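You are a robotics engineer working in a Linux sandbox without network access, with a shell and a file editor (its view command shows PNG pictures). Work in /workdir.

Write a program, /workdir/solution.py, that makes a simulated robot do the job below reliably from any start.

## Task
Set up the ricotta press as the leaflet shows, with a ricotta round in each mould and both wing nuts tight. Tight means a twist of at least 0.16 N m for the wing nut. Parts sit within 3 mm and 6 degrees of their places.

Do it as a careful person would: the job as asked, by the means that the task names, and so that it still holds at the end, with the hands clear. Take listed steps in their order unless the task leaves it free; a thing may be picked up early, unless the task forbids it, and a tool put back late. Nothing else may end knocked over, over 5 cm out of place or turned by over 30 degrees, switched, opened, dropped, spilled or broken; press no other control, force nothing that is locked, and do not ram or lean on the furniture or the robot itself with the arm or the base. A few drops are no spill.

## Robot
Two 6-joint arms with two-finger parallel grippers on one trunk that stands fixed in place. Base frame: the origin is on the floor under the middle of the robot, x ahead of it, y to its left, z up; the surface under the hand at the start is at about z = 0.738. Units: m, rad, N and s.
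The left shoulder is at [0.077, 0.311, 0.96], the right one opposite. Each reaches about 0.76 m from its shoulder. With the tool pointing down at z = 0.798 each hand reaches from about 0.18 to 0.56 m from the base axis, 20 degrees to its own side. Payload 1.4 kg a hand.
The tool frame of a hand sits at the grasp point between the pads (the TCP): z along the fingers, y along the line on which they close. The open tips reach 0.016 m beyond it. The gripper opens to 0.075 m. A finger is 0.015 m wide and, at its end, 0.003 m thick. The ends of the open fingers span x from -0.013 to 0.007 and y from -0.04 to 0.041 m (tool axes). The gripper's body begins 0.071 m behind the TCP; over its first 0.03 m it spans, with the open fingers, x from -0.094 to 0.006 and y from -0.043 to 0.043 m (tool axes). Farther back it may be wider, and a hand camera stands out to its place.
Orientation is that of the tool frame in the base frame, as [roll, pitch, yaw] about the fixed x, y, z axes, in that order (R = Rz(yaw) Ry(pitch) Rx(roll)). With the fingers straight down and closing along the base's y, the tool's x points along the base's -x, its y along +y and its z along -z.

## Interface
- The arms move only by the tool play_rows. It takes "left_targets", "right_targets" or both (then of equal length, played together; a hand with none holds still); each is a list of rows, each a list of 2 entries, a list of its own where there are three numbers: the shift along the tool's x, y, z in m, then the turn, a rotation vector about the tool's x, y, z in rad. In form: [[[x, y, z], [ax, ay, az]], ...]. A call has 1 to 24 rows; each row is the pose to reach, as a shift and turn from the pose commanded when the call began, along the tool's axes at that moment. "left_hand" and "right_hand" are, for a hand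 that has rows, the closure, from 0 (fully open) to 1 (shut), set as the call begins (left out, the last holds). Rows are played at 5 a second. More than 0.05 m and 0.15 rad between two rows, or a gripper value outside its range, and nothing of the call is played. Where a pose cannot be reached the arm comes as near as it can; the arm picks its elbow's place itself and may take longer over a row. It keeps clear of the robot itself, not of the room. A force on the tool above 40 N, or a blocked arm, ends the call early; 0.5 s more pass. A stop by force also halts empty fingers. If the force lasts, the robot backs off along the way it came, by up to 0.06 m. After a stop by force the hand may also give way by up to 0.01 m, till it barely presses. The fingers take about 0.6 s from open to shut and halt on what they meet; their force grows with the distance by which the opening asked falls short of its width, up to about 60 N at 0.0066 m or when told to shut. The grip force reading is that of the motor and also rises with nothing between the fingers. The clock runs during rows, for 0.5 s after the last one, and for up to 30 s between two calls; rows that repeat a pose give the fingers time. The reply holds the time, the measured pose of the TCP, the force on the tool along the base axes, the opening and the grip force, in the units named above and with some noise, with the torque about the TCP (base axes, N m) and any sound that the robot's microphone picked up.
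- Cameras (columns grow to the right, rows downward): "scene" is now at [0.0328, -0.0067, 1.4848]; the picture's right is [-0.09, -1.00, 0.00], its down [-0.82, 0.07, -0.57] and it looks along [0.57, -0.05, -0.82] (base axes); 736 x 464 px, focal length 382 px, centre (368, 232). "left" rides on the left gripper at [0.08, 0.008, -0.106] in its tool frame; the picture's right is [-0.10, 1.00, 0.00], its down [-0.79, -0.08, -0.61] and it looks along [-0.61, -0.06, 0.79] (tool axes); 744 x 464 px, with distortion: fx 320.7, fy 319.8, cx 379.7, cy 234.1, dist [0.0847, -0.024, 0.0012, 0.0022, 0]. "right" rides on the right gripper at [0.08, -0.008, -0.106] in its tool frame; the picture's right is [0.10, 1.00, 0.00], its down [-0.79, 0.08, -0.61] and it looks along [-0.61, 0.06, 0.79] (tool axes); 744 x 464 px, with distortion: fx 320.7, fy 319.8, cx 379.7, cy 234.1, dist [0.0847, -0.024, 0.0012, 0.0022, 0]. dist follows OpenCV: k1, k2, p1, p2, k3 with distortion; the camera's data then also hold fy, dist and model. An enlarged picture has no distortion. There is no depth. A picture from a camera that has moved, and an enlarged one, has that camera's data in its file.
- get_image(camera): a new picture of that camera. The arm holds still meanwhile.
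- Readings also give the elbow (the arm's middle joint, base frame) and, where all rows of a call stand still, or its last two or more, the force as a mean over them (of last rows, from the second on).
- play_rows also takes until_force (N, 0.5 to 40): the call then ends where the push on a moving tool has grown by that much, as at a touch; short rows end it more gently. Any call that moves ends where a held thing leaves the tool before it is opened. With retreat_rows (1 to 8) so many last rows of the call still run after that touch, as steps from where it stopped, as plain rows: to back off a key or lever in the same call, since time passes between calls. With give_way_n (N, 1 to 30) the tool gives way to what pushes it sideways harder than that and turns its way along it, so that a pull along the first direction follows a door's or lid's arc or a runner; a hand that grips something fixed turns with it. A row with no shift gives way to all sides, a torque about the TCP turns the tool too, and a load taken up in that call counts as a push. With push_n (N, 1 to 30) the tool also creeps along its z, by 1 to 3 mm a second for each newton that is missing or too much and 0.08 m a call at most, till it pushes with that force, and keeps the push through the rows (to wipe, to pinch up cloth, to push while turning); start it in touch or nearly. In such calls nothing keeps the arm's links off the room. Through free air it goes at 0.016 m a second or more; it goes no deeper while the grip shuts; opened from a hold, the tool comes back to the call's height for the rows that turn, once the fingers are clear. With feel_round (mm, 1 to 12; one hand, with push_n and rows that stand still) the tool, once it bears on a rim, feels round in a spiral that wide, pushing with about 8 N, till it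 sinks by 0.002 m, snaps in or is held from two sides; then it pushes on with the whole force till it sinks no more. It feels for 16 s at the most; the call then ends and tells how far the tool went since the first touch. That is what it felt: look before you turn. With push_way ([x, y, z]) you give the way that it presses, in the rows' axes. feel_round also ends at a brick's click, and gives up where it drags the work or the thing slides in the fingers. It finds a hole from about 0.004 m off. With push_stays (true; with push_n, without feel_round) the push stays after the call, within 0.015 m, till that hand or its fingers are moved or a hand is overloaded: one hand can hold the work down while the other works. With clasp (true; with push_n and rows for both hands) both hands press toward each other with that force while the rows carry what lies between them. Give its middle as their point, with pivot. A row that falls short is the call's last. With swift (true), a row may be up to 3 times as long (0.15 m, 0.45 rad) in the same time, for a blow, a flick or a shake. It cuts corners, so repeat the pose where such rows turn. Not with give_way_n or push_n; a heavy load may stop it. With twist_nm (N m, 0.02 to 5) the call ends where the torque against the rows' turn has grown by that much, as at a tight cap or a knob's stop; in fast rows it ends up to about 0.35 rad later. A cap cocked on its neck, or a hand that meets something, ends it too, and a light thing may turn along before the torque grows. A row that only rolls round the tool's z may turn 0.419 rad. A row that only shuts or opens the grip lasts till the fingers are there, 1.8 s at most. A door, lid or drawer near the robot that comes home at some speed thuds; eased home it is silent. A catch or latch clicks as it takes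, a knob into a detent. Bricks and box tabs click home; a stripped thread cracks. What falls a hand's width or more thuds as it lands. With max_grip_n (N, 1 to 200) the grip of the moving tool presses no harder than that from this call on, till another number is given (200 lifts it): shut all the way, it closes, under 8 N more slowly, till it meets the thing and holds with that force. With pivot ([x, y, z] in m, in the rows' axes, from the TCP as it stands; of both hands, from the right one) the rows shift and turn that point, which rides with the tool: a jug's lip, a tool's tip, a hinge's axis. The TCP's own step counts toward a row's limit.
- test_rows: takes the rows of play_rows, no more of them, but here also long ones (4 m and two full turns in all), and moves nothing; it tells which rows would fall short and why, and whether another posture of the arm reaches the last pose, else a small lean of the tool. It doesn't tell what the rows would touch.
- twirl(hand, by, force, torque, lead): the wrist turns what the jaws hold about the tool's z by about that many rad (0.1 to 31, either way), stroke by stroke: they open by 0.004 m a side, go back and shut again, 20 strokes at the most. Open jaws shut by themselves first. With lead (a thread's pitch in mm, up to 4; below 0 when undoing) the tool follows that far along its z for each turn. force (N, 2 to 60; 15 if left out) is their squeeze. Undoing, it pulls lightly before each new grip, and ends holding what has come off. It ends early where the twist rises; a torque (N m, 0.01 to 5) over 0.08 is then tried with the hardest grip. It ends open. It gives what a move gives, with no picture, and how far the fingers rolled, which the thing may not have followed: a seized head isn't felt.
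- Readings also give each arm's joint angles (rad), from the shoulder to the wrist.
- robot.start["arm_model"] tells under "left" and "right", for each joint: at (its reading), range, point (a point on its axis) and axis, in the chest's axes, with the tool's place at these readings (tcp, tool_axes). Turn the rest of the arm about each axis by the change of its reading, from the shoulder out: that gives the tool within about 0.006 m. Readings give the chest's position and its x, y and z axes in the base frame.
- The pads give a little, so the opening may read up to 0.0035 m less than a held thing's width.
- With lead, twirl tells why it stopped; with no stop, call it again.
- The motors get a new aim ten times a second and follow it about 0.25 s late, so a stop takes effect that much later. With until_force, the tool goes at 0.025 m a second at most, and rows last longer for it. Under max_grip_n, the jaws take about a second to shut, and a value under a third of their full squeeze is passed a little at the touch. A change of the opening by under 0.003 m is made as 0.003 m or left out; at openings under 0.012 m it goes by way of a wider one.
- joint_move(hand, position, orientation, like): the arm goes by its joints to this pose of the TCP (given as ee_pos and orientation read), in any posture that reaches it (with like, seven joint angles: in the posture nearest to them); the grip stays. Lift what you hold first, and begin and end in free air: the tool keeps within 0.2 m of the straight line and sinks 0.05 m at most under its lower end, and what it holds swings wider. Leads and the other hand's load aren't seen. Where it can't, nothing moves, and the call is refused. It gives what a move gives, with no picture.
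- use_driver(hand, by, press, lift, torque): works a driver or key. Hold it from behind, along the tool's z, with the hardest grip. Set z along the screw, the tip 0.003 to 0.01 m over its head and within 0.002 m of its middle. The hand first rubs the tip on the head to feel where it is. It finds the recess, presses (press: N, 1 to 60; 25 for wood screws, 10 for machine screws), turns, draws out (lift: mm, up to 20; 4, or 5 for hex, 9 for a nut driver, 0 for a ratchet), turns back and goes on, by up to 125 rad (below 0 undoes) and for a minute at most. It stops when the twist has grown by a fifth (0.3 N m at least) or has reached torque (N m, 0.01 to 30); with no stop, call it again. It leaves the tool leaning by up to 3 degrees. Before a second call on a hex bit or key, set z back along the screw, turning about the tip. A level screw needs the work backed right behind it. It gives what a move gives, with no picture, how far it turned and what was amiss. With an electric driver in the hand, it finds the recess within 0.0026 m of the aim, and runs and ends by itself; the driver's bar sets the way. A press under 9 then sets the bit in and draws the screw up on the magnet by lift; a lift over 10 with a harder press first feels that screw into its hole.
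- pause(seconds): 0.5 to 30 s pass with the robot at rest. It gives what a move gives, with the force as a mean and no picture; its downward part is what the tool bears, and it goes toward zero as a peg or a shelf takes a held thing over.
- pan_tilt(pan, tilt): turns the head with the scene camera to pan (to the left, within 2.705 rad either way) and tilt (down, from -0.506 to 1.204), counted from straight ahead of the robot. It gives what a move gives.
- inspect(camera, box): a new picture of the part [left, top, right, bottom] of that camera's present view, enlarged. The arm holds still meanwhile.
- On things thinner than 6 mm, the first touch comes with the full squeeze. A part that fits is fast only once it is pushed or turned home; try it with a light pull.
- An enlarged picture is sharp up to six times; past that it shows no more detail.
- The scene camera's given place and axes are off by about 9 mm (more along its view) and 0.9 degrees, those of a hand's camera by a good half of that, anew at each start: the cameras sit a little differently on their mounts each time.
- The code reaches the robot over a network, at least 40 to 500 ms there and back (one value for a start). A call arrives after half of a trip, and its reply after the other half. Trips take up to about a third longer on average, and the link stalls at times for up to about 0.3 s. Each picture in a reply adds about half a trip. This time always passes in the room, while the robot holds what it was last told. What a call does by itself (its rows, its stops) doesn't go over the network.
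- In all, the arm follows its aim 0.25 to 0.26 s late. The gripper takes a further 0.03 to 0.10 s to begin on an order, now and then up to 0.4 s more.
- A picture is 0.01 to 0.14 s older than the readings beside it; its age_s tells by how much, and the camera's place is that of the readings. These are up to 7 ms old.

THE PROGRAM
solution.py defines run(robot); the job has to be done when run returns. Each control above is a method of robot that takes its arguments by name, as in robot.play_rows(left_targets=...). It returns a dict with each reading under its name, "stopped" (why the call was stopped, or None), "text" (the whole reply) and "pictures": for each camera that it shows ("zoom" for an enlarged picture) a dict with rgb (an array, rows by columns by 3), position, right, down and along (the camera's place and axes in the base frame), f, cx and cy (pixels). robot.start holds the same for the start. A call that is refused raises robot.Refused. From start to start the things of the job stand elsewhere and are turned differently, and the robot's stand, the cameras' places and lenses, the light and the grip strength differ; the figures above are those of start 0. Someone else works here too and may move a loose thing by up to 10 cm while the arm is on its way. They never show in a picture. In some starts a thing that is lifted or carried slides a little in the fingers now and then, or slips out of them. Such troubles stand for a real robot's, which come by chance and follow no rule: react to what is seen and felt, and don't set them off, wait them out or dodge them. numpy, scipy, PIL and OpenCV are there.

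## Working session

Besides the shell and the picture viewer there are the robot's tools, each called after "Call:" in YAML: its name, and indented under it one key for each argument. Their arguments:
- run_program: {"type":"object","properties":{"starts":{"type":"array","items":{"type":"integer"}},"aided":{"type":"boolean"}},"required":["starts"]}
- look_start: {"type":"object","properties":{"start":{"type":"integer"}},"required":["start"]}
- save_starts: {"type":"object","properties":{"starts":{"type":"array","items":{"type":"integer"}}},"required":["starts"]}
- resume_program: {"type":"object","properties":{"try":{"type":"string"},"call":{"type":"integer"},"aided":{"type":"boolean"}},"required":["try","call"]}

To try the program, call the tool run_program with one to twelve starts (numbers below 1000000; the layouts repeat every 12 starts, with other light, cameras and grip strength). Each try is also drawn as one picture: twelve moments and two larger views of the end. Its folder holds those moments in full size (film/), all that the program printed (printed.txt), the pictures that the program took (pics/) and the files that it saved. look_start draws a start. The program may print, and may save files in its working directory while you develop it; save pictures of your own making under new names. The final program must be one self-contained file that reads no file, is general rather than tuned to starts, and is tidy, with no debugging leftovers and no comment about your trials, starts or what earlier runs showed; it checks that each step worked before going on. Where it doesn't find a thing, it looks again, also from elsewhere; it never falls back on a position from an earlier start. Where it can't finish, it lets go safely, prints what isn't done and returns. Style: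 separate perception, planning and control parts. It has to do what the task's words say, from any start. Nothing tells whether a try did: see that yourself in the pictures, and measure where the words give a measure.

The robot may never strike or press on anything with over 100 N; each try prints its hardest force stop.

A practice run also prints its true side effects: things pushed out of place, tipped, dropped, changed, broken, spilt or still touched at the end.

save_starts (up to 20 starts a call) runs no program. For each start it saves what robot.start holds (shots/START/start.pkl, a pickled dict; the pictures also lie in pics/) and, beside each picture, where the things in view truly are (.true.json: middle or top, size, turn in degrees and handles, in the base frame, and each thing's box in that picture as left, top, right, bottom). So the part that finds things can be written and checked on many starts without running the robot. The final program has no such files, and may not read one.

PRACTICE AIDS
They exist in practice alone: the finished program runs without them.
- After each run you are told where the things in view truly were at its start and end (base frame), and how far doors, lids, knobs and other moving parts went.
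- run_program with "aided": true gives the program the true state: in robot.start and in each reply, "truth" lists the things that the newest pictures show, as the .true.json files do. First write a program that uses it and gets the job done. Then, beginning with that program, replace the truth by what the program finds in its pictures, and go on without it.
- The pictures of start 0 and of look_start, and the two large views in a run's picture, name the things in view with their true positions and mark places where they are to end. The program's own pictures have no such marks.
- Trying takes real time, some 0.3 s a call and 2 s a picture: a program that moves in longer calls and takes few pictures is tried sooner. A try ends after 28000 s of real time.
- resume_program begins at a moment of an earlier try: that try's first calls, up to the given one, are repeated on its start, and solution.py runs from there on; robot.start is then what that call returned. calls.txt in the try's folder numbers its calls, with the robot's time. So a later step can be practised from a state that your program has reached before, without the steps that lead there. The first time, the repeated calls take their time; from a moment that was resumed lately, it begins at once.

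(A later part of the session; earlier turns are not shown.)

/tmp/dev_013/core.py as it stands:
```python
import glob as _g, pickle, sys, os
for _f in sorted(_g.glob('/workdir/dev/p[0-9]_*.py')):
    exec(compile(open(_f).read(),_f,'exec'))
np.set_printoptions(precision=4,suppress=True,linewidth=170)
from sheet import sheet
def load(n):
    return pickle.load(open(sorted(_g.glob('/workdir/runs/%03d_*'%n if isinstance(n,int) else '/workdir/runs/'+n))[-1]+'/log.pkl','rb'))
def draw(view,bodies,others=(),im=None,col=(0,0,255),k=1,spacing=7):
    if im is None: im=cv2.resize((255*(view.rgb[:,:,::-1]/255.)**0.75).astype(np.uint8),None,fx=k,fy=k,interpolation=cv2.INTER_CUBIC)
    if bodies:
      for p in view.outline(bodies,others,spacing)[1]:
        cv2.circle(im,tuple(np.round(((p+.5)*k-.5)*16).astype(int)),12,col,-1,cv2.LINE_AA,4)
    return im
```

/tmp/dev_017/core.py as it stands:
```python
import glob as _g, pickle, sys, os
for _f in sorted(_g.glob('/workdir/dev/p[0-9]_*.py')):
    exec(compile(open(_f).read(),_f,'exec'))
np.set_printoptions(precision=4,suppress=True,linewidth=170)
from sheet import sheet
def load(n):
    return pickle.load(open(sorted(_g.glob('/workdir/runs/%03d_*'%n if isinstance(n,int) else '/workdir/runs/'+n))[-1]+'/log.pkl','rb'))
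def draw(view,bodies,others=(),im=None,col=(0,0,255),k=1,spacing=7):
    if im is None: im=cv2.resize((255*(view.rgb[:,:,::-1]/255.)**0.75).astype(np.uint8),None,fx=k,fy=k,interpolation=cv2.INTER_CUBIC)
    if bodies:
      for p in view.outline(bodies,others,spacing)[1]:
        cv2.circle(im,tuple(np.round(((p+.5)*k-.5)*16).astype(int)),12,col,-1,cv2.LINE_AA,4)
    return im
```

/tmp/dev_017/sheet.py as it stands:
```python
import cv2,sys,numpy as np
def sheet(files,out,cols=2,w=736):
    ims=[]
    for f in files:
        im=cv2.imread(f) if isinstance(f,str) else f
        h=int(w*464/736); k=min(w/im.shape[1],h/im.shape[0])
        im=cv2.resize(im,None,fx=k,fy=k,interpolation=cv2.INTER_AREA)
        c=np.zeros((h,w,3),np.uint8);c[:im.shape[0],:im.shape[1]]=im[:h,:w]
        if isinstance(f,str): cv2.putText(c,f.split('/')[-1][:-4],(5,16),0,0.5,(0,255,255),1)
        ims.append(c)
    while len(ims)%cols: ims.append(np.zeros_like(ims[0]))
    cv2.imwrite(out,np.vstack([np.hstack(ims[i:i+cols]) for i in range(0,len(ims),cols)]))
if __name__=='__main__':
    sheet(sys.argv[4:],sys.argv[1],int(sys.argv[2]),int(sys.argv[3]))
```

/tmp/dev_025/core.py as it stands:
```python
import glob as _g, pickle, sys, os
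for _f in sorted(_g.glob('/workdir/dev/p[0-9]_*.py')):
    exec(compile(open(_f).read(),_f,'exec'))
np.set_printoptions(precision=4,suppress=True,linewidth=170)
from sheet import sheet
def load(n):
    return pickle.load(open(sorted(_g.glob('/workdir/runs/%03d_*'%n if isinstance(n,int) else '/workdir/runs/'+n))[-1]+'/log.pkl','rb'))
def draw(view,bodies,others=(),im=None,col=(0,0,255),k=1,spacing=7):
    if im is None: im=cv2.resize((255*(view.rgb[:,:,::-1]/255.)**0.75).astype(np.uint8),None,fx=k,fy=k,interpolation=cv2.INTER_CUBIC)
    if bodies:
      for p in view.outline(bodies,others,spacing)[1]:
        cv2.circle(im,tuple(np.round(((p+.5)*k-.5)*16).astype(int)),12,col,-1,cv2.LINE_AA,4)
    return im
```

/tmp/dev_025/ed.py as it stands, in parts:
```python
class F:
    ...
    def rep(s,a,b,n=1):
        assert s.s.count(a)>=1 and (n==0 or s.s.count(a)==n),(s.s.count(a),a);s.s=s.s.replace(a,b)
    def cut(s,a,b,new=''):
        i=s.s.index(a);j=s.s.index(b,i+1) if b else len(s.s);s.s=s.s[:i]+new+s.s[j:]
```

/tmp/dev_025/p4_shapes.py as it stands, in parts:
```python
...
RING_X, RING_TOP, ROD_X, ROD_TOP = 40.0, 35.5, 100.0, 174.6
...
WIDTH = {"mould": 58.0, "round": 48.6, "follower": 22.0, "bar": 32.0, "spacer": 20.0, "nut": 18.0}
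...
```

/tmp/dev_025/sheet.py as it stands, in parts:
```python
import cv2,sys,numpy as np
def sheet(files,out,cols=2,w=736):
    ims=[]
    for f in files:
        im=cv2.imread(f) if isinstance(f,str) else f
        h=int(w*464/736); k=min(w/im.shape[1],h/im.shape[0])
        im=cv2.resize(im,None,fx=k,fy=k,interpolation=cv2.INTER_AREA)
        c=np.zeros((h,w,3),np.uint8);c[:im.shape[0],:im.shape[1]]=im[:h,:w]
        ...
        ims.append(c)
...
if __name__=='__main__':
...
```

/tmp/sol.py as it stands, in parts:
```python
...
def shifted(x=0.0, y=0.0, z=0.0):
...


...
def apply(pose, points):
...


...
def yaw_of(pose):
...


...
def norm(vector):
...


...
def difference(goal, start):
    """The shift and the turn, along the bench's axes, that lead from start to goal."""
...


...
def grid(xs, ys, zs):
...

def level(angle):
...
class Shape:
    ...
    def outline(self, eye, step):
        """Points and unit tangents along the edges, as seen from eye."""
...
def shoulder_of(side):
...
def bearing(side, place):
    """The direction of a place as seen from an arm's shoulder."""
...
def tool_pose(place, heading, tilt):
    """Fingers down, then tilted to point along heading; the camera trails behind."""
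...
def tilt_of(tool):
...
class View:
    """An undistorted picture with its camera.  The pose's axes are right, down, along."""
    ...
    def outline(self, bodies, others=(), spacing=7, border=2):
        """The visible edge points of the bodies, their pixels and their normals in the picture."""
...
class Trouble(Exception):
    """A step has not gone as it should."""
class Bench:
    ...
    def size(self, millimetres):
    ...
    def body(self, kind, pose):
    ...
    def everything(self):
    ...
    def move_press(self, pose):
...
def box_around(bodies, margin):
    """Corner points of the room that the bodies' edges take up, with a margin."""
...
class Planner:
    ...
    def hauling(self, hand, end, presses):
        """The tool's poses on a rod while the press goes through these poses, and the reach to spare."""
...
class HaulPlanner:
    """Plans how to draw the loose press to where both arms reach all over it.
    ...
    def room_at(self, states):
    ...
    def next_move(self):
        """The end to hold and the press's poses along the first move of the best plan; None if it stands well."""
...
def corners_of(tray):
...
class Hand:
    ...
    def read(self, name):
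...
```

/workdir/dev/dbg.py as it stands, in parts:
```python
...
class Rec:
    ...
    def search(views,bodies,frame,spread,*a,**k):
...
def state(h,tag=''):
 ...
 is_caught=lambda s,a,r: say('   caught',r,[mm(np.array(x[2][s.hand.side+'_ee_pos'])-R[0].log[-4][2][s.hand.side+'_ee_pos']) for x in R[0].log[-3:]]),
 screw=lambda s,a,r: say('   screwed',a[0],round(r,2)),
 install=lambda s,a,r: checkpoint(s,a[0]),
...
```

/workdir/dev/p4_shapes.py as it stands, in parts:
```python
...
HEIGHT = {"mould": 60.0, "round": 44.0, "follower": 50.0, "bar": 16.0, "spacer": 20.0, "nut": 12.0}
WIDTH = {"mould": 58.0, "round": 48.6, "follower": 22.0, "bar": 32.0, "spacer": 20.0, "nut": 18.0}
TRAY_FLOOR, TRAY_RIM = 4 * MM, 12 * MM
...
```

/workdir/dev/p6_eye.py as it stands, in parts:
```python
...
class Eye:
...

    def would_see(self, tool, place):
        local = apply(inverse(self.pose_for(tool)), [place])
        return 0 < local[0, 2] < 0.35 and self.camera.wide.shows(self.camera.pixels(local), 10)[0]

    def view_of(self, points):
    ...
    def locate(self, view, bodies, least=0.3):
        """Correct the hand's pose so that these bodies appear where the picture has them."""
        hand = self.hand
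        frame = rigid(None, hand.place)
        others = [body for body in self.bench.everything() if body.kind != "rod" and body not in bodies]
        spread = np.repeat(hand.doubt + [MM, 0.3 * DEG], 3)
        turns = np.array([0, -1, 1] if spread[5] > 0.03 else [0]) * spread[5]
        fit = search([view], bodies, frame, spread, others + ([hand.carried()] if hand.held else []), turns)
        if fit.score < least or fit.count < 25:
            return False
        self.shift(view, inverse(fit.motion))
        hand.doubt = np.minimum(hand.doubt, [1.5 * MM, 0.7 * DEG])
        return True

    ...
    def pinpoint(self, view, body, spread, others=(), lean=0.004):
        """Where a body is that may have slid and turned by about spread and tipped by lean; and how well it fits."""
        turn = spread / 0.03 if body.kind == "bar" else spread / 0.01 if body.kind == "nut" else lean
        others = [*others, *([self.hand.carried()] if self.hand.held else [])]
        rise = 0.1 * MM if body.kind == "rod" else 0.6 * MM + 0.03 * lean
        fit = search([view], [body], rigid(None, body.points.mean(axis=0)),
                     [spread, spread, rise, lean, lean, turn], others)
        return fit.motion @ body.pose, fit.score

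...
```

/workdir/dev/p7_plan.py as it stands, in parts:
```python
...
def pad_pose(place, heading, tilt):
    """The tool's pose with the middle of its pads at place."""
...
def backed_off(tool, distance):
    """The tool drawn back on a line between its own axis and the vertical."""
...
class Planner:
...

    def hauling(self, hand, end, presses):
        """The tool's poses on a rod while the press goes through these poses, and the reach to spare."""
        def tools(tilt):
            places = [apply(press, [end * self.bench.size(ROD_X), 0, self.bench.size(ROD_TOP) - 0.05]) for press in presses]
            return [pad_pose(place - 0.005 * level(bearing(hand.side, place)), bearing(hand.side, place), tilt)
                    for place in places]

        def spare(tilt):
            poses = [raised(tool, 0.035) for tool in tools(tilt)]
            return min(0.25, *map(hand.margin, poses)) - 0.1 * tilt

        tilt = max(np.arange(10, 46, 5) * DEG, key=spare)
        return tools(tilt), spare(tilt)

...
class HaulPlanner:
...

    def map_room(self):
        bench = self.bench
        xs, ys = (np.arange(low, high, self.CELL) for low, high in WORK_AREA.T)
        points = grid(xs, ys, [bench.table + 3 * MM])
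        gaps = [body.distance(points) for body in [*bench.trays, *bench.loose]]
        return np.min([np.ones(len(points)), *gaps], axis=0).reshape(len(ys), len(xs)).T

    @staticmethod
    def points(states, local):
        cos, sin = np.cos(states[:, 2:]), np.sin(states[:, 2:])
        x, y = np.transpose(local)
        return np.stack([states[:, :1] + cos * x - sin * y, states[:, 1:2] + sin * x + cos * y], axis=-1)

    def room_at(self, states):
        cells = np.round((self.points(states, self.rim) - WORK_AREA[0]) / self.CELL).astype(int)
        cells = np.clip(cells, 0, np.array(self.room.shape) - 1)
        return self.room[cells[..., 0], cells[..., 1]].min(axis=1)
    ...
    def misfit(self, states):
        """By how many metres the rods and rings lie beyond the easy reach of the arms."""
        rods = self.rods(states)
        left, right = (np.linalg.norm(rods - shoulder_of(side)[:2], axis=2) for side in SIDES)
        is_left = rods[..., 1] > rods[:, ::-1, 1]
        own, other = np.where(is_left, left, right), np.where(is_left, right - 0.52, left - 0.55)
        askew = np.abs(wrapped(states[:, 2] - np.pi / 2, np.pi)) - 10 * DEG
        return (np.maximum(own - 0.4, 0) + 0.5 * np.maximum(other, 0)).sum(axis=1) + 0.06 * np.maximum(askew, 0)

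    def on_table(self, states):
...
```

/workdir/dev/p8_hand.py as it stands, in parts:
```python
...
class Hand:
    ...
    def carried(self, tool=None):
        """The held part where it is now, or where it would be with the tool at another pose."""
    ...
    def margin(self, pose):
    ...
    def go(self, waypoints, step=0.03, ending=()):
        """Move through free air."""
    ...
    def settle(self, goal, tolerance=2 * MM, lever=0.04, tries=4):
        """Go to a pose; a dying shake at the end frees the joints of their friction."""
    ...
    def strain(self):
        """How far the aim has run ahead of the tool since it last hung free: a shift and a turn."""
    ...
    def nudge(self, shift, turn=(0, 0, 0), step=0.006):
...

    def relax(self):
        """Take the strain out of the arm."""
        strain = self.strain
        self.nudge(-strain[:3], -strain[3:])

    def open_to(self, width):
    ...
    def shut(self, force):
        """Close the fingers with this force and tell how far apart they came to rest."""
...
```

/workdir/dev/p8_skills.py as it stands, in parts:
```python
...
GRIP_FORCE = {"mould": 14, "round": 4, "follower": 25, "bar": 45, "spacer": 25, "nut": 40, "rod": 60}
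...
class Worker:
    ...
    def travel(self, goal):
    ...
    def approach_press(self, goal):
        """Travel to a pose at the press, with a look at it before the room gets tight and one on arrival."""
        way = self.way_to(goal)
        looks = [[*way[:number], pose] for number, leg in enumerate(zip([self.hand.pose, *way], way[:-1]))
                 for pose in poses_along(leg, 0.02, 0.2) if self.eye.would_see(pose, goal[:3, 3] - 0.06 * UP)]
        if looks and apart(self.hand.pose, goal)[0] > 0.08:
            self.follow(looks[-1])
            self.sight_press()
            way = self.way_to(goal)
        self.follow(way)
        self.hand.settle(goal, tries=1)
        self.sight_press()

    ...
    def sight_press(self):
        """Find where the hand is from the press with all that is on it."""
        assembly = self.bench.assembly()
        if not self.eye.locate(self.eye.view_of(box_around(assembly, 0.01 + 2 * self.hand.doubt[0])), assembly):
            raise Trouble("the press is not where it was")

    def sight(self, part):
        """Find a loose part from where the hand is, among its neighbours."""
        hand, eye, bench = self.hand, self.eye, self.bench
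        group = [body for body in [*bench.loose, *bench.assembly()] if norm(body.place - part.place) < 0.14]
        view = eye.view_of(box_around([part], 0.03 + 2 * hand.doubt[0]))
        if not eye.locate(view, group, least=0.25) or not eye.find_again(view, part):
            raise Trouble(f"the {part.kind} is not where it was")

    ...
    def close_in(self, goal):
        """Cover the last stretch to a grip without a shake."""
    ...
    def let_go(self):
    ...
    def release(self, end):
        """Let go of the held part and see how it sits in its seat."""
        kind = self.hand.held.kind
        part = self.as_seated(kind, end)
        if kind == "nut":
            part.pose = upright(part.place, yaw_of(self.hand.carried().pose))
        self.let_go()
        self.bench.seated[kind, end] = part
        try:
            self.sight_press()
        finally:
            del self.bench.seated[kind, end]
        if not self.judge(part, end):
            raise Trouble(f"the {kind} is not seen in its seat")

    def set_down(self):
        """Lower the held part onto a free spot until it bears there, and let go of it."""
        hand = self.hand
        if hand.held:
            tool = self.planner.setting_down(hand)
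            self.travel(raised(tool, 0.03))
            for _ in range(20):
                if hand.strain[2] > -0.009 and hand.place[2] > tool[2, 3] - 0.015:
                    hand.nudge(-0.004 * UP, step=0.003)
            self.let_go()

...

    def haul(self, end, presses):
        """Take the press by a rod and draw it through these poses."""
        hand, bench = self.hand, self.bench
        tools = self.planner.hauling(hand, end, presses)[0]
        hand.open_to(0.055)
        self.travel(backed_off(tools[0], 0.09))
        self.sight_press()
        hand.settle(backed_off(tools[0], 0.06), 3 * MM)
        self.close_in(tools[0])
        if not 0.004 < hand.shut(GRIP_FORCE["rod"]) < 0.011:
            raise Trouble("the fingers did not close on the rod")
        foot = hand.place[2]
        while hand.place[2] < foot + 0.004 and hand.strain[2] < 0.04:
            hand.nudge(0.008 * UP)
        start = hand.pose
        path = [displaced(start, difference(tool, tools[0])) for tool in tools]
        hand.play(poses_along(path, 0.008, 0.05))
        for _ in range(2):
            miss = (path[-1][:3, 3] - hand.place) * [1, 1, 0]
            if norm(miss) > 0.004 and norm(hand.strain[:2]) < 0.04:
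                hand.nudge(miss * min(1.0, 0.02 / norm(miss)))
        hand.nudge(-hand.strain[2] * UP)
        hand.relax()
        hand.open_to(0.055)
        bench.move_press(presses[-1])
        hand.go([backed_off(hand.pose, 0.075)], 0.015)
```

View /tmp/a.png

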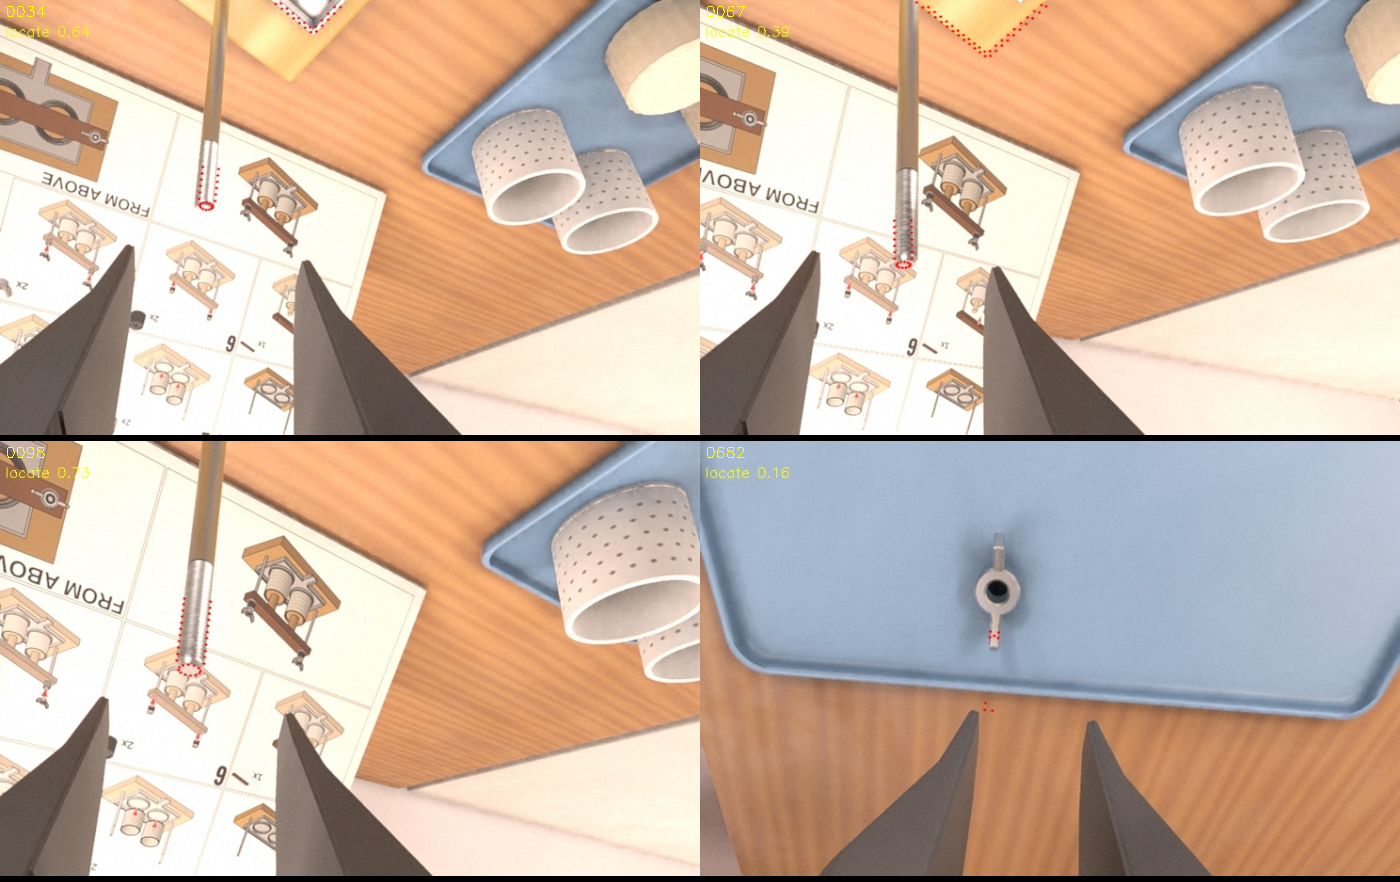

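```bash
cd /workdir; cat > /tmp/h.py <<'E'
import sys; sys.path.insert(0,'/workdir/dev')
from core import *
job=pickle.load(open('/workdir/runs/026_start163/ck_152_trouble.pkl','rb'));b=job.bench
hp=HaulPlanner(b);end,ps=hp.next_move();print('least',hp.least_room)
for t in b.trays: print(np.round(corners_of(t)[:,:2]*1e3).tolist())
h=job.workers[1].hand
tools,sp=job.planner.hauling(h,end,ps)
for p,t in zip(ps,tools):
    s=np.array([[*p[:2,3],yaw_of(p)]]);print(np.round(s[0]*[1e3,1e3,57.3]),np.round(hp.room_at(s)*1e3),np.round(t[:3,3]*1e3),round(tilt_of(t)/DEG))
L=load('026_start163')
for i in range(146,154):
    h.link.readings.update(L[i][2]);print(i,L[i][0],np.round(h.place*1e3),round(tilt_of(h.pose)/DEG),h.read('force'),h.opening)
E
python3 /tmp/h.py; grep -h -A4 "hauled" runs/02[56]_*/dbg.txt | grep "hauled\| press \[" | sed 's/  */ /g;s/scale.*//' | awk '$2=="hauled"{h=$0;next} h{print h,"|",$0;h=""}' | sed 's/hauled//;s/press//;s/741.//' | tr -d '[].' | sed 's/  */ /g'
```

```text
least 0.017999877929687883
[[581.0, -261.0], [277.0, -261.0], [581.0, -415.0], [277.0, -415.0]]
[[330.0, 93.0], [623.0, 84.0], [335.0, 278.0], [628.0, 269.0]]
[ 464. -115.   31.] [21.] [544. -66. 880.] 25
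[ 453. -102.   38.] [26.] [526. -43. 880.] 25
[441. -92.  46.] [31.] [505. -22. 880.] 25
[427. -83.  53.] [30.] [481.  -5. 880.] 25
[413. -75.  61.] [26.] [456.   9. 880.] 25
[397. -70.  68.] [22.] [428.  20. 880.] 25
[381. -67.  76.] [23.] [400.  27. 880.] 25
[365. -66.  83.] [33.] [370.  30. 880.] 25
[348. -67.  91.] [31.] [341.  29. 880.] 25
146 play_rows [544. -66. 879.] 30 [-0.9 -1.2  0.8] 0.0548
147 play_rows [544. -67. 879.] 30 [ 0.6  0.8 -0.4] 0.0051
148 play_rows [544. -67. 879.] 30 [ 1.2  1.  -0.3] 0.0051
149 play_rows [544. -67. 879.] 30 [-1.8 -0.2 -1. ] 0.0051
150 play_rows [543. -67. 880.] 30 [-1.2  0.1 -2.9] 0.0051
151 play_rows [541. -68. 884.] 29 [-1.1 -0.4 -5.6] 0.0051
152 play_rows [417.  23. 892.] 29 [0.6 0.7 0.7] 0.0
153 play_rows [417.  23. 892.] 29 [0.7 0.9 0.8] 0.0
 47 right 485 -78 -> 461 -98 56 | 49 458 -95 56 
 70 right 458 -95 -> 417 -94 76 | 73 411 -86 78 
 93 left 411 -86 -> 399 -25 88 | 95 396 -20 87 
 53 right 506 37 -> 430 28 68 | 55 423 6 65 
 76 left 423 6 -> 370 18 90 | 78 367 38 92 
 50 left 530 -29 -> 495 24 139 | 52 497 21 136 
 76 right 497 21 -> 401 -5 91 | 78 394 -30 85 
 49 left 437 9 -> 373 14 101 | 51 368 36 103 
 49 left 515 119 -> 477 146 134 | 51 472 143 132 
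 70 left 472 143 -> 446 138 142 | 72 439 140 143 
 92 left 439 140 -> 409 94 118 | 95 409 89 114 
 115 left 409 89 -> 375 95 99 | 118 377 79 99 
 137 right 377 79 -> 381 50 99 | 139 379 50 99 
 48 right 439 15 -> 434 -34 41 | 50 435 -33 40 
 104 right 418 -4 -> 427 -9 63 | 106 420 -19 63 
 127 left 420 -19 -> 382 -7 83 | 129 384 10 85 
 53 left 475 -77 -> 442 -90 94 | 55 436 -60 97 
 75 right 436 -60 -> 393 -58 77 | 77 388 -77 76 
 97 left 388 -77 -> 366 -73 86 | 99 367 -62 86 
 81 right 454 -73 -> 442 -133 -149 | 83 442 -132 31 
 105 right 442 -132 -> 338 -87 86 | 107 339 -89 87 
 51 right 470 -67 -> 406 -54 63 | 53 393 -80 60 
 74 left 393 -80 -> 357 -51 80 | 76 355 -43 81 
 50 right 497 -45 -> 455 -33 64 | 52 444 -51 62 
 74 left 444 -51 -> 381 -36 92 | 76 376 -11 96 
 50 right 466 8 -> 397 10 83 | 52 389 -4 79 
 214 left 412 -4 -> 391 -2 89 | 216 389 9 698 90 
 51 right 569 -180 -> 477 -148 118 | 53 473 -151 121 
 75 right 473 -151 -> 385 -153 81 | 77 382 -176 78 
 97 right 382 -176 -> 405 -164 88 | 99 403 -186 89 
 118 right 403 -186 -> 376 -112 99 | 120 380 -115 103 
 140 left 380 -115 -> 402 -112 93 | 143 402 -101 93 
 162 right 402 -101 -> 380 -100 83 | 164 376 -113 81 
 183 left 376 -113 -> 354 -97 91 | 185 357 -97 90 
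 49 right 498 -91 -> 448 -110 46 | 51 438 -111 49 
 70 right 438 -111 -> 412 -32 79 | 73 412 -39 82 
 91 left 412 -39 -> 402 -38 87 | 93 400 -29 88 
 52 right 488 35 -> 424 22 73 | 54 416 2 71 
 74 left 416 2 -> 365 23 96 | 76 365 33 96 
 51 left 526 -31 -> 502 13 140 | 53 506 9 138 
 77 right 506 9 -> 400 -19 88 | 79 396 -47 82 
 98 left 396 -47 -> 388 -16 87 | 100 384 -14 88 
 50 left 438 22 -> 372 27 101 | 52 364 48 104 
 71 right 364 48 -> 356 31 99 | 73 354 34 98 
 48 left 519 142 -> 475 140 143 | 50 471 139 143 
 73 left 471 139 -> 390 91 98 | 76 388 86 94 
 49 right 482 0 -> 483 -59 44 | 51 480 -60 45 
 74 left 480 -60 -> 403 -11 90 | 76 397 8 95 
 53 left 491 -93 -> 428 -111 108 | 56 418 -97 112 
 75 right 418 -97 -> 372 -149 87 | 77 362 -153 86 
 98 left 362 -153 -> 367 -93 86 | 101 360 -94 83 
 120 left 360 -94 -> 362 -79 83 | 122 360 -81 81 
 140 left 360 -81 -> 349 -80 86 | 142 350 -71 86 
 115 right 463 -119 -> 442 -79 18 | 118 470 -79 16 
 136 right 470 -79 -> 469 -114 31 | 138 464 -115 31 
 195 left 411 -53 -> 369 -44 88 | 197 373 -23 87 
 50 left 486 -71 -> 451 -62 108 | 52 446 -56 107 
 73 right 446 -56 -> 380 -44 77 | 75 371 -74 74 
 94 left 371 -74 -> 367 -42 79 | 96 364 -43 80 
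 50 right 500 -53 -> 458 -41 63 | 52 446 -60 62 
 73 left 446 -60 -> 386 -31 92 | 75 381 -16 94 
 51 right 484 1 -> 416 -13 85 | 53 412 -34 81 
 72 left 412 -34 -> 382 -33 96 | 74 379 -20 96 
 54 right 584 -194 -> 528 -193 102 | 56 515 -176 108 
 144 right 508 -177 -> 410 -157 65 | 146 399 -177 61 
 166 right 399 -177 -> 361 -148 81 | 168 363 -139 83 
 188 left 363 -139 -> 354 -108 88 | 191 352 -109 86 
```

```bash
cd /workdir; cat > /tmp/h2.py <<'E'
import sys; sys.path.insert(0,'/workdir/dev')
from core import *
for run,a,z,side in (('026_start158',62,78,'right'),('026_start159',37,51,'left')):
  L=load(run)
  for i in range(a,z):
    r=L[i][2];k=L[i][1].get(side+'_targets',[])
    print(i,len(k),np.round(np.array(r[side+'_ee_pos'])*1e3),np.round(np.array(r[side+'_orientation'])*57.3),r[side+'_force'],r[side+'_opening'])
  for i in (a-6,a-5,a-4,z+1):
    print(i,[(t['centre'],t['yaw']) for t in L[i][2].get('truth',[]) if t['name']=='press base'])
E
python3 /tmp/h2.py | sed 's/  */ /g'
```

```text
62 3 [585. -55. 887.] [-178. 35. -153.] [-0.7, -0.4, 1.6] 0.055
63 4 [585. -55. 886.] [-178. 34. -153.] [0.3, 0.2, 3.2] 0.0081
64 4 [585. -55. 886.] [-178. 34. -153.] [0.7, 0.3, 3.5] 0.0081
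65 3 [585. -55. 887.] [-178. 34. -153.] [-1.2, -1.2, -0.6] 0.0081
66 3 [583. -57. 887.] [-178. 34. -153.] [-3.5, -1.6, -4.7] 0.0081
67 3 [580. -58. 888.] [-178. 32. -153.] [-3.4, -1.9, -5.1] 0.0081
68 3 [575. -62. 889.] [-178. 31. -153.] [-3.3, -3.0, -5.5] 0.0083
69 3 [570. -65. 892.] [-178. 29. -153.] [-4.0, -4.1, -6.1] 0.0083
70 24 [ 446. -134. 892.] [-177. 31. -155.] [4.5, -0.3, -3.1] 0.0083
71 9 [ 397. -139. 895.] [-176. 31. -152.] [3.5, -4.1, -0.6] 0.0083
72 5 [ 386. -136. 900.] [-175. 31. -152.] [4.3, -6.4, 1.9] 0.0083
73 3 [ 383. -133. 900.] [-174. 31. -152.] [2.5, -8.6, 1.2] 0.0084
74 2 [ 383. -132. 900.] [-174. 31. -152.] [2.0, -6.9, 2.5] 0.0083
75 6 [ 382. -136. 898.] [-175. 31. -154.] [-0.7, -3.2, -2.6] 0.0083
76 2 [ 383. -134. 898.] [-174. 31. -152.] [0.0, -0.6, -0.8] 0.0554
77 9 [ 362. -139. 966.] [-174. 31. -151.] [0.3, -0.6, -0.5] 0.0554
56 [([0.516, 0.024, 0.839], 137.0)]
57 [([0.516, 0.024, 0.839], 137.0)]
58 [([0.516, 0.024, 0.839], 137.0)]
79 [([0.409, -0.038, 0.839], 82.0)]
37 8 [476. 114. 884.] [-179. 10. 160.] [0.5, 0.1, 1.0] 0.0551
38 3 [475. 114. 885.] [-179. 10. 160.] [0.9, -1.4, 0.2] 0.0551
39 4 [476. 115. 885.] [-180. 10. 160.] [1.4, 0.4, 0.7] 0.0083
40 4 [476. 115. 885.] [-180. 10. 160.] [1.0, 1.0, 1.2] 0.0083
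41 3 [476. 115. 885.] [-180. 9. 160.] [-2.4, 2.1, -4.4] 0.0083
42 3 [472. 116. 887.] [-180. 9. 160.] [-5.9, 2.5, -8.1] 0.0083
43 3 [470. 117. 889.] [-180. 7. 160.] [-4.1, 2.2, -8.3] 0.0083
44 17 [356. 138. 894.] [179. 8. 155.] [3.4, 2.6, -3.3] 0.0083
45 4 [347. 135. 897.] [178. 7. 155.] [3.4, 6.8, -1.2] 0.0083
46 3 [342. 131. 900.] [177. 6. 155.] [-1.6, 8.7, -1.6] 0.0083
47 2 [342. 131. 900.] [177. 6. 155.] [-1.7, 6.9, -1.1] 0.0083
48 5 [342. 133. 900.] [177. 6. 155.] [-0.6, 2.2, -3.4] 0.0083
49 2 [343. 133. 901.] [177. 6. 155.] [-0.1, 0.6, -0.7] 0.0547
50 9 [339. 132. 972.] [177. 5. 155.] [-0.2, -0.1, -0.6] 0.0547
31 [([0.453, 0.01, 0.836], 71.0)]
32 [([0.453, 0.01, 0.836], 71.0)]
33 [([0.453, 0.01, 0.836], 71.0)]
52 [([0.38, 0.04, 0.836], 104.0)]
```

```bash
cd /workdir; cat > /tmp/h3.py <<'E'
import sys; sys.path.insert(0,'/workdir/dev')
from core import *
import glob
for d in sorted(glob.glob('/workdir/runs/02[56]_*')):
  L=load(d.split('/')[-1]);out=[]
  for i in range(1,260):
    if L[i][1].get('max_grip_n')==60 and L[i+1][1].get('max_grip_n')!=60:
        side='left' if 'left_hand' in L[i][1] else 'right'
        st=[j for j in range(i,i+14) if L[j][2].get('stopped')]
        out.append('%.1f%s'%(L[i][2][side+'_opening']*1e3,'*%d'%st[0] if st else ''))
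  print(d[-3:],*out,end=' | ')
E
python3 /tmp/h3.py; echo; /tmp/L 026_start167 56 110 | grep -v "truth\|parts"; /tmp/L 026_start160 440 530 | grep -v "truth\|parts\|settle"
```

```text
144 6.7 6.9 6.9 | 145 8.1 8.1 | 146 8.3 8.0 | 147 8.2 | 148 7.8 7.8 7.8 7.8 7.8 | 149 7.3 4.2*65 7.3 7.1 | 150 7.7 8.1 8.1 | 151 6.1*43 8.1 8.1 | 152 8.2 8.2 | 153 8.2 8.2 | 154 7.2 7.5 | 155 8.4 8.2 8.4 8.2 8.2 8.4 8.4 | 156 7.0 6.9 7.2 | 157 8.2 7.9 | 158 8.1 8.1 8.3 | 159 8.3 8.3 | 160 7.8 7.8 | 161 7.2 4.2 | 162 8.2 8.2 8.2 8.2 8.2 | 163 0.0 1.1 8.1 8.1 5.1*152 8.1 | 164 8.0 8.0 8.0 | 165 8.2 8.2 | 166 7.2 7.5 | 167 6.0 4.5*69 5.1*102 8.4 8.4 8.1 | 
 56 press [ 515. -176. 741.] 108 scale 1.081 [('press', [0.498, -0.165, 0.833], -71.0, 0)]
 56 >> haul 1
 59 settle [-0.2 -1.2 -2.1] [-0.3 0.2 -0.1]
 60 fit locate press 3 sc 0.63 n 209 cost 2.4 [-10.2 2.6 -4.9] [1.7 1.7 0.5]
 61 settle [ 2.3 -1.3 2.3] [ 0.2 -0.3 -0.2]
 64 close_in [-0.3 0.7 1.5] strain [ -2.4 -0.5 -11.1]
 69 STOP play_rows stopped in row 3 (right hand): the held thing left the tool; the commanded pose is now the measured one
 69 TROUBLE the right arm stopped in row 3 (right hand): the held thing left the tool; the commanded pose is now the measured one ['get_read
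 75 press [ 513. -176. 741.] 109 scale 1.081 [('press', [0.496, -0.164, 0.833], -71.0, 0)]
 90 >> haul 1
 93 settle [0.5 2.5 2.5] [ 0.2 -0.5 0.2]
 94 fit locate press 3 sc 0.61 n 312 cost 0.1 [ 0.1 -0.7 -0.2] [0.3 0.4 0.5]
 95 settle [-0.7 -2.4 -0.1] [-0.1 0.2 -0.1]
 98 close_in [0.9 0. 1. ] strain [ 1. -1.3 -8. ]
 102 STOP play_rows stopped in row 3 (right hand): the held thing left the tool; the commanded pose is now the measured one
 102 TROUBLE the right arm stopped in row 3 (right hand): the held thing left the tool; the commanded pose is now the measured one ['get_rea
 108 press [ 508. -177. 741.] 110 scale 1.081 [('press', [0.492, -0.165, 0.833], -69.0, 0)]
 442 >> work
 442 >> install spacer
 442 choose right [666. -94. 752.] lean 0 end 1 [15. 45.]
 442 >> take
 447 fit locate spacer 2 sc 0.67 n 89 cost 0.1 [-0.7 -0.2 -1.8] [-0.6 -0.2 0. ]
 447 fit pinpoint spacer 1 sc 0.69 n 105 cost 0.1 [-1.2 -0.5 0.6] [-0.1 0.3 0. ]
 447 fit pinpoint spacer 1 sc 0.69 n 105 cost 0.8 [-1. -0.4 0.5] [-0. 0.1 0. ]
 449 fit locate spacer 2 sc 0.60 n 152 cost 0.7 [ 0.6 -1.2 2.1] [-0.5 0.3 0.8]
 449 fit pinpoint spacer 1 sc 0.61 n 103 cost 0.0 [0. 0.1 0. ] [ 0.3 -0.2 0. ]
 449 fit pinpoint spacer 1 sc 0.61 n 103 cost 0.3 [-0. 0. 0.] [ 0.1 -0.1 0. ]
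 452 close_in [-1.9 -0.5 -2.4] strain [-1.9 -0.7 -9. ]
 454 took spacer width 19.9 expected 20.3 true [np.float64(20.0)] grasp [ 12.7 0. 19.6 18. -133.5 -7.4]
 456 fit weigh_up_grasp spacer 1 sc 0.74 n 224 cost 0.3 [-0.3 0.5 -0.2] [ 0.3 0.2 -0. ]
 456 >> put 1
 456 >> approach_press
 459 fit locate press 10 sc 0.60 n 23 cost 3.5 [-0.2 3.9 -3.5] [-1. 1.8 -0.2]
 459 TROUBLE the press is not where it was ['work', 'install', 'put', 'approach_press', 'sight_press']
 466 fit follow_press press 10 sc 0.62 n 1101 cost 1.4 [ 0.5 0.1 -0.7] [ 0.7 -0.1 -0. ]
 466 press [386. 86. 748.] 95 scale 1.017 [('press', [0.381, 0.073, 0.836], -85.0, 0)]
 473 >> work
 473 >> install spacer
 473 >> put -1
 473 >> approach_press
 476 fit locate press 10 sc 0.59 n 921 cost 0.4 [ 1.4 -0.8 -0.7] [ 0.3 0.9 -0.8]
 479 fit locate press 10 sc 0.61 n 473 cost 0.2 [ 1.5 -0.9 -0.7] [ 0. 0.1 -0. ]
 481 fit weigh_up_grasp spacer 1 sc 0.57 n 117 cost 0.8 [-0.7 -1. 0.3] [-0.2 0. 0. ]
 481 fit locate press 10 sc 0.63 n 352 cost 0.4 [ 2.4 0.5 -0.5] [ 0.2 -0.6 0. ]
 482 fit pinpoint rod 1 sc 0.51 n 95 cost 13.1 [-0.6 -0. 0.3] [-0.4 0.3 -0. ]
 490 sink foot-mouth [ 0. 0.5 -1.2] z/s 173.4 strain [-1.7 -0.7 -8.4] F [-0.3 -0.1 0.8]
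 503 sink foot-mouth [ 0.3 1.4 -35.5] z/s 139.7 strain [ -1.3 -1.6 -14.2] F [-2.9 -2.3 7.4]
 503 >> release -1
 507 fit locate press 11 sc 0.57 n 1055 cost 0.1 [-1.1 -0.4 0.9] [-0.1 0.1 -0.1]
 508 fit judge_seat spacer 1 sc 0.64 n 163 cost 0.1 [ 0.7 0.7 -0.6] [ 0.3 -0.3 0. ]
 508 judge spacer seated [-98.9 -1.1 140. ] 0 true [([99.0, 8.0, 140.0], 0)]
 508 >> install spacer
 508 choose right [ 577. -163. 752.] lean 0 end 1 [45. 45.]
 508 >> take
 512 fit locate spacer 2 sc 0.58 n 297 cost 0.5 [0.9 4.3 1.6] [ 0.4 -0.9 0.5]
 512 fit pinpoint spacer 1 sc 0.76 n 114 cost 0.1 [-0.7 -0.8 0.6] [-0.1 -0.2 0. ]
 512 fit pinpoint spacer 1 sc 0.76 n 114 cost 0.8 [-0.7 -0.8 0.5] [-0.1 -0.1 0. ]
 514 fit locate spacer 2 sc 0.51 n 285 cost 0.3 [-0.9 0.9 0.4] [-0.5 0.2 0.2]
 514 fit pinpoint spacer 1 sc 0.73 n 109 cost 0.0 [-0. 0. 0.] [ 0.2 -0.2 0. ]
 514 fit pinpoint spacer 1 sc 0.73 n 109 cost 0.2 [-0.1 -0. 0. ] [ 0.1 -0.1 -0. ]
 516 close_in [-0.3 -0.7 0.2] strain [ 3. 1.3 -2.4]
 518 took spacer width 19.6 expected 20.3 true [np.float64(20.0)] grasp [ 9.7 0. 18.8 52.5 -126.6 -21.6]
 520 fit weigh_up_grasp spacer 1 sc 0.70 n 224 cost 0.7 [-1.5 -0.7 -0.6] [ 0.2 0. -0. ]
 520 >> put 1
 520 >> approach_press
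 523 fit locate press 11 sc 0.56 n 45 cost 0.4 [ 0.9 -4.2 -1.3] [-0.8 0. -0.4]
 526 fit locate press 11 sc 0.60 n 97 cost 0.9 [ 0.3 -2.6 1.8] [ 0.2 0.1 -0.2]
 529 fit weigh_up_grasp spacer 1 sc 0.57 n 128 cost 2.4 [-0.6 -2.3 0.1] [-0.2 0.2 0. ]
 529 fit locate press 11 sc 0.56 n 160 cost 1.5 [-2. -0.4 0.3] [ 0.6 0.1 -0.6]
 530 fit pinpoint rod 1 sc 0.51 n 104 cost 7.0 [-0.1 0. 0.1] [-0.4 0.4 0. ]
```

```bash
cd /workdir; cat /tmp/handov.py | head -12; cat > /tmp/n.py <<'E'
import sys; sys.path.insert(0,'/workdir/dev');sys.path.insert(0,'/tmp')
from core import *
import json,glob,time
def pic(run,n):
    L=load(run);k=sum(1 for x in L[1:n+1] if x[0] in('inspect','get_image'))
    fs=sorted(f for f in glob.glob('/workdir/runs/%s/pics/*.png'%run))
    return fs,k
fs,k=pic('026_start163',682);print(len(fs),k,[f.split('/')[-1] for f in fs[:6]])
E
python3 /tmp/n.py
```

```text
import sys,glob;sys.path.insert(0,'/workdir/dev')
from core import *
import json
def rd(d,s): return rigid(Rotation.from_euler('xyz',d[s+'_orientation']).as_matrix(),d[s+'_ee_pos'])
def pic(run,n):
    log=load(run);files=sorted(glob.glob('/workdir/runs/%s/pics/*.json'%run),key=lambda f:int(os.path.basename(f).split('_')[0]))
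    files=[f for f in files if 'true' not in f and not os.path.basename(f).startswith('000')]
    idx=[i for i,e in enumerate(log) if e[0] in('inspect','get_image')];f=files[-len(idx):][idx.index(n)]
    p=json.load(open(f));p['rgb']=cv2.imread(f[:-4]+'png')[:,:,::-1].copy();return p
if __name__=='__main__':
  r='025_start150';n=178
  f=[f for f in pickle.load(open('/workdir/runs/'+r+'/fits.pkl','rb')) if f['n']==n][0];v=View(pic(r,n));v.pose=f['pose'];T=f['screens'][0].pose;op=load(r)[n-1][2]['left_opening']
274 179 ['000_left.png', '000_right.png', '000_scene.png', '009_zoom.png', '014_zoom.png', '017_scene.png']
```

```bash
cd /workdir; cp /tmp/handov.py dev/handov.py; cat > /tmp/n.py <<'E'
import sys; sys.path.insert(0,'/workdir/dev')
from handov import *
import time
r='026_start163'
for f in pickle.load(open('/workdir/runs/'+r+'/fits.pkl','rb')):
  if f['who']=='locate' and f['bodies'][0].kind=='nut' and len(f['bodies'])==1:
    v=View(pic(r,f['n']));v.pose=f['pose'];v.screens=f['screens'];B=f['bodies'];P=B[0].place
    sp=f['spread'];turns=np.array([0,-1,1] if sp[5]>.03 else [0])*sp[5]
    def show(x): return '%.2f n%d c%.0f %s'%(x.score,x.count,x.cost,np.round((apply(x.motion,P)-P)*1e3))
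    a=search([v],B,f['frame'],sp,f['others'],turns)
    b=search([v],B,f['frame'],sp,[o for o in f['others'] if o.kind!='tray'],turns)
    print(f['n'],np.round(sp[[0,5]],3),show(a),'|',show(b))
E
python3 /tmp/n.py
```

```text
682 [0.009 0.031] 0.16 n101 c13 [-19. -17. -19.] | 0.45 n112 c34 [-18.  16. -21.]
695 [0.013 0.04 ] 0.23 n73 c9 [-20. -17. -17.] | 0.53 n111 c5 [-19.  19. -13.]
708 [0.013 0.04 ] 0.18 n103 c6 [-20. -16. -11.] | 0.49 n111 c5 [-19.  20. -14.]
721 [0.013 0.04 ] 0.16 n121 c4 [-18.   2.  14.] | 0.49 n113 c6 [-19.  20. -14.]
735 [0.013 0.04 ] 0.08 n79 c15 [ 47. -10.  16.] | 0.42 n17 c16 [23. 43. 13.]
749 [0.013 0.04 ] 0.14 n124 c6 [-18.  -1.  16.] | 0.47 n111 c5 [-19.  19. -14.]
762 [0.013 0.04 ] 0.17 n118 c4 [-19.  -6.   6.] | 0.47 n111 c6 [-19.  20. -14.]
775 [0.013 0.04 ] 0.47 n28 c5 [-18.  21. -12.] | 0.50 n114 c6 [-19.  20. -14.]
778 [0.005 0.024] 0.56 n111 c3 [ 1.  1. -1.] | 0.53 n120 c3 [ 1.  1. -1.]
```

```bash
cd /workdir/dev && cat > /tmp/e3.py <<'E'
import sys; sys.path.insert(0,'/workdir/dev')
from ed import F
with F('p6_eye.py') as f:
    f.rep('''        others = [body for body in self.bench.everything() if body.kind != "rod" and body not in bodies]
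''','''        others = [body for body in self.bench.everything() if body.kind not in ("rod", "tray") and body not in bodies]
''')
    f.rep("others + ([hand.carried()] if hand.held else []), turns)","others + self.in_hand(), turns)")
    f.rep('''        others = [*others, *([self.hand.carried()] if self.hand.held else [])]
''','')
    f.rep("[spread, spread, rise, lean, lean, turn], others)","[spread, spread, rise, lean, lean, turn], [*others, *self.in_hand()])")
    f.rep('''    def would_see(self''','''    def in_hand(self):
        return [self.hand.carried()] if self.hand.held else []

    def would_see(self''')
with F('p7_plan.py') as f:
    f.rep('''    def hauling(self, hand, end, presses):''','''    def overview(self, hand):
        """A pose from which this hand's camera sees all of the press."""
        press = self.bench.press.place
        heading, distance = bearing(hand.side, press), norm((press - shoulder_of(hand.side))[:2])
        return tool_pose(press - max(0.1, distance - 0.4) * level(heading) + 0.25 * UP, heading, 20 * DEG)

    def hauling(self, hand, end, presses):''')
    f.rep('''            return [pad_pose(place - 0.005 * level(bearing(hand.side, place)), bearing(hand.side, place), tilt)
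                    for place in places]
''','''            return [tool_pose(place, bearing(hand.side, place), tilt) @ shifted(x=0.007) for place in places]
''')
    f.rep("self.bench.size(ROD_TOP) - 0.05]) for press in presses]","self.bench.size(ROD_TOP) - 0.04]) for press in presses]")
    f.cut('''    def map_room(self):''','''    @staticmethod
    def points''','''    def map_room(self):
        """A map of the distance to the nearest tray or loose part; negative within them."""
        bench = self.bench
        xs, ys = (np.arange(low, high, self.CELL) for low, high in WORK_AREA.T)
        points = grid(xs, ys, [bench.table + 3 * MM])
        gaps = [body.distance(points) for body in [*bench.trays, *bench.loose]]
        room = np.min([np.ones(len(points)), *gaps], axis=0).reshape(len(ys), len(xs))
        return (room - self.CELL * cv2.distanceTransform(np.uint8(room < 0), cv2.DIST_L2, 3)).T

''')
    f.rep('''        """By how many metres the rods and rings lie beyond the easy reach of the arms."""''',
          '''        """By how many metres the rods and rings lie beyond the easy reach of the arms, or the base on a tray."""''')
    f.rep('''        return (np.maximum(own - 0.4, 0) + 0.5 * np.maximum(other, 0)).sum(axis=1) + 0.06 * np.maximum(askew, 0)
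''','''        beyond = (np.maximum(own - 0.4, 0) + 0.5 * np.maximum(other, 0)).sum(axis=1)
        return beyond + 0.06 * np.maximum(askew, 0) + np.clip(10 * (0.005 - self.room_at(states)), 0, 0.1)
''')
with F('p8_hand.py') as f:
    f.rep('''    def relax(self):''','''    def bear_down(self, lowest):
        """Sink until the hand or its load bears on something."""
        for _ in range(20):
            if self.strain[2] > -0.011 and self.place[2] > lowest:
                self.nudge(-0.005 * UP, step=0.003)

    def relax(self):''')
with F('p8_skills.py') as f:
    f.rep("goal[:3, 3] - 0.06 * UP)]","goal[:3, 3] - 0.08 * UP)]")
    f.cut('''        """Find where the hand is from the press with all that is on it."""''','''    def sight(self''','''        """Find where the hand is from the press with all that is on it, if enough of that is in view."""
        eye, assembly = self.eye, self.bench.assembly()
        view = eye.view_of(box_around(assembly, 0.01 + 2 * self.hand.doubt[0]))
        if len(view.outline(assembly, eye.in_hand())[0]) > 60 and not eye.locate(view, assembly):
            raise Trouble("the press is not where it was")

''')
    f.cut('''            for _ in range(20):
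                if hand.strain[2] > -0.009''','''            self.let_go()

    # Screwing''','''            hand.bear_down(tool[2, 3] - 0.015)
''')
    f.cut('''    def haul(self''',None,'''    def grip_rod(self, tool):
        hand = self.hand
        hand.open_to(0.055)
        for pose in (self.planner.overview(hand), backed_off(tool, 0.08)):
            self.travel(pose)
            self.sight_press()
        hand.settle(backed_off(tool, 0.06), 3 * MM)
        self.close_in(tool)
        if abs(hand.shut(GRIP_FORCE["rod"]) - self.bench.size(WIDTH["rod"])) > 2 * MM:
            raise Trouble("the fingers did not close on the rod")

    def haul(self, end, presses):
        """Lift the press a little by a rod, draw it through these poses as far as it follows, and set it down."""
        hand = self.hand
        tools = self.planner.hauling(hand, end, presses)[0]
        self.grip_rod(tools[0])
        height = hand.place[2] + 0.004
        for _ in range(6):
            if hand.place[2] < height and hand.strain[2] < 0.04:
                hand.nudge(0.008 * UP)
        for before, tool, press in zip(tools, tools[1:], presses[1:]):
            if norm(hand.strain[:2]) < 0.05:
                hand.nudge(np.array([*tool[:2, 3], height]) - hand.place, difference(tool, before)[3:], 0.008)
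                self.bench.move_press(press)
        hand.relax()
        hand.bear_down(height - 0.02)
        hand.relax()
        hand.open_to(0.055)
        hand.go([backed_off(hand.pose, 0.075)], 0.015)
''')
with F('p4_shapes.py') as f:
    f.rep('"spacer": 20.0, "nut": 18.0}','"spacer": 20.0, "nut": 18.0, "rod": 7.8}')
with F('dbg.py') as f:
    f.rep(" screw=lambda"," grip_rod=lambda s,a,r: state(s.hand,'   rod'),\n bear_down=lambda s,a,r: state(s,'   bears'),\n screw=lambda")
E
python3 /tmp/e3.py; cat > /tmp/h4.py <<'E'
import sys; sys.path.insert(0,'/workdir/dev')
from core import *
import glob,time
for d in sorted(glob.glob('/workdir/runs/026_*')):
    job=pickle.load(open(sorted(glob.glob(d+'/ck_*ready.pkl'),key=lambda p:int(p.split('ck_')[1].split('_')[0]))[0],'rb'))
    t=time.time();hp=HaulPlanner(job.bench);m=hp.next_move()
    print(d[-3:],np.round(hp.room_at(hp.start[None])*1e3),np.round(hp.start*[1e3,1e3,57.3]),m and (m[0],np.round(m[1][-1][:2,3]*1e3),round(yaw_of(m[1][-1])/DEG)),[round(w.hand.margin(job.planner.overview(w.hand)),2) for w in job.workers],round(time.time()-t,1))
E
python3 /tmp/h4.py; /tmp/L 026_start167 690 765 | grep -v "truth\|parts\|settle\|caught"
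```

```text
156 [27.] [400. -29.  88.] None [0.44, 0.44] 1.0
157 [28.] [365.  33.  96.] None [0.5, 0.4] 0.9
158 [69.] [385. -14.  88.] None [0.45, 0.46] 1.1
159 [29.] [354.  34.  98.] None [0.47, 0.37] 1.2
160 [31.] [388.  86.  94.] None [0.55, 0.33] 1.2
161 [3.] [397.   8.  95.] None [0.51, 0.45] 0.0
162 [20.] [350. -70.  86.] None [0.32, 0.49] 0.9
163 [-12.] [373. -23.  87.] (-1, array([372., -38.]), 87) [0.36, 0.5] 1.2
164 [30.] [365. -43.  79.] None [0.3, 0.49] 1.1
165 [27.] [381. -15.  94.] None [0.39, 0.44] 0.9
166 [58.] [379. -20.  96.] None [0.45, 0.4] 1.2
167 [33.] [ 352. -109.   86.] None [0.25, 0.5] 1.0
 691 fit locate press 12 sc 0.49 n 201 cost 1.1 [ 0. 2.4 -4.7] [ 0.4 -1.3 -0.1]
 694 fit weigh_up_grasp nut 1 sc 0.48 n 205 cost 1.1 [-0.2 -0.5 0.2] [-0.1 1. 0.2]
 694 fit locate press 12 sc 0.45 n 238 cost 0.8 [0.3 0.4 0.1] [-0.3 -0.3 0.2]
 695 fit pinpoint rod 1 sc 0.38 n 77 cost 2.9 [ 1. -0.7 0.1] [ 0.2 0.2 -0. ]
 702 sink foot-mouth [0.9 0.5 1.5] z/s 176.0 strain [-0.9 -2.5 -9.8] F [1.6 1.7 4.4]
 709 sink foot-mouth [-0.9 -0.4 -6.9] z/s 168.3 strain [ 0.8 -1.5 -9.9] F [0.3 3.7 5.5]
 717 sink foot-mouth [-0.7 -0.2 -6.3] z/s 168.8 strain [-0.1 -0.1 -8.8] F [1.4 2.3 2.7]
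 725 sink foot-mouth [-0.7 0. -6.6] z/s 168.5 strain [ 0.1 -0. -8.7] F [1.1 1.6 3.5]
 732 fit weigh_up_grasp nut 1 sc 0.50 n 235 cost 1.2 [ 0.3 0.6 -0.1] [ 0.2 0.2 -1.5]
 734 fit weigh_up_grasp nut 1 sc 0.46 n 195 cost 0.3 [ 0.3 0.3 -0.1] [ 0.5 -0.3 0.3]
 734 fit locate press 12 sc 0.55 n 226 cost 1.7 [-6.6 1.2 0. ] [0.7 2.2 0.2]
 735 fit pinpoint rod 1 sc 0.40 n 78 cost 6.2 [ 0.1 -0.2 0.2] [-0.2 0.3 -0. ]
 747 sink foot-mouth [ 0.1 0.4 -8. ] z/s 167.3 strain [-0.9 0. -8.2] F [2.6 3.5 5. ]
 750 sink foot-mouth [-0.3 1.1 -8. ] z/s 167.2 strain [-0.5 -0.5 -8.5] F [ 0.4 -0.6 1.5]
 758 sink foot-mouth [ 0.7 1.4 -7.8] z/s 167.4 strain [-0.8 -0. -8.5] F [0.6 1.7 2.1]
 762 >> release 1
```

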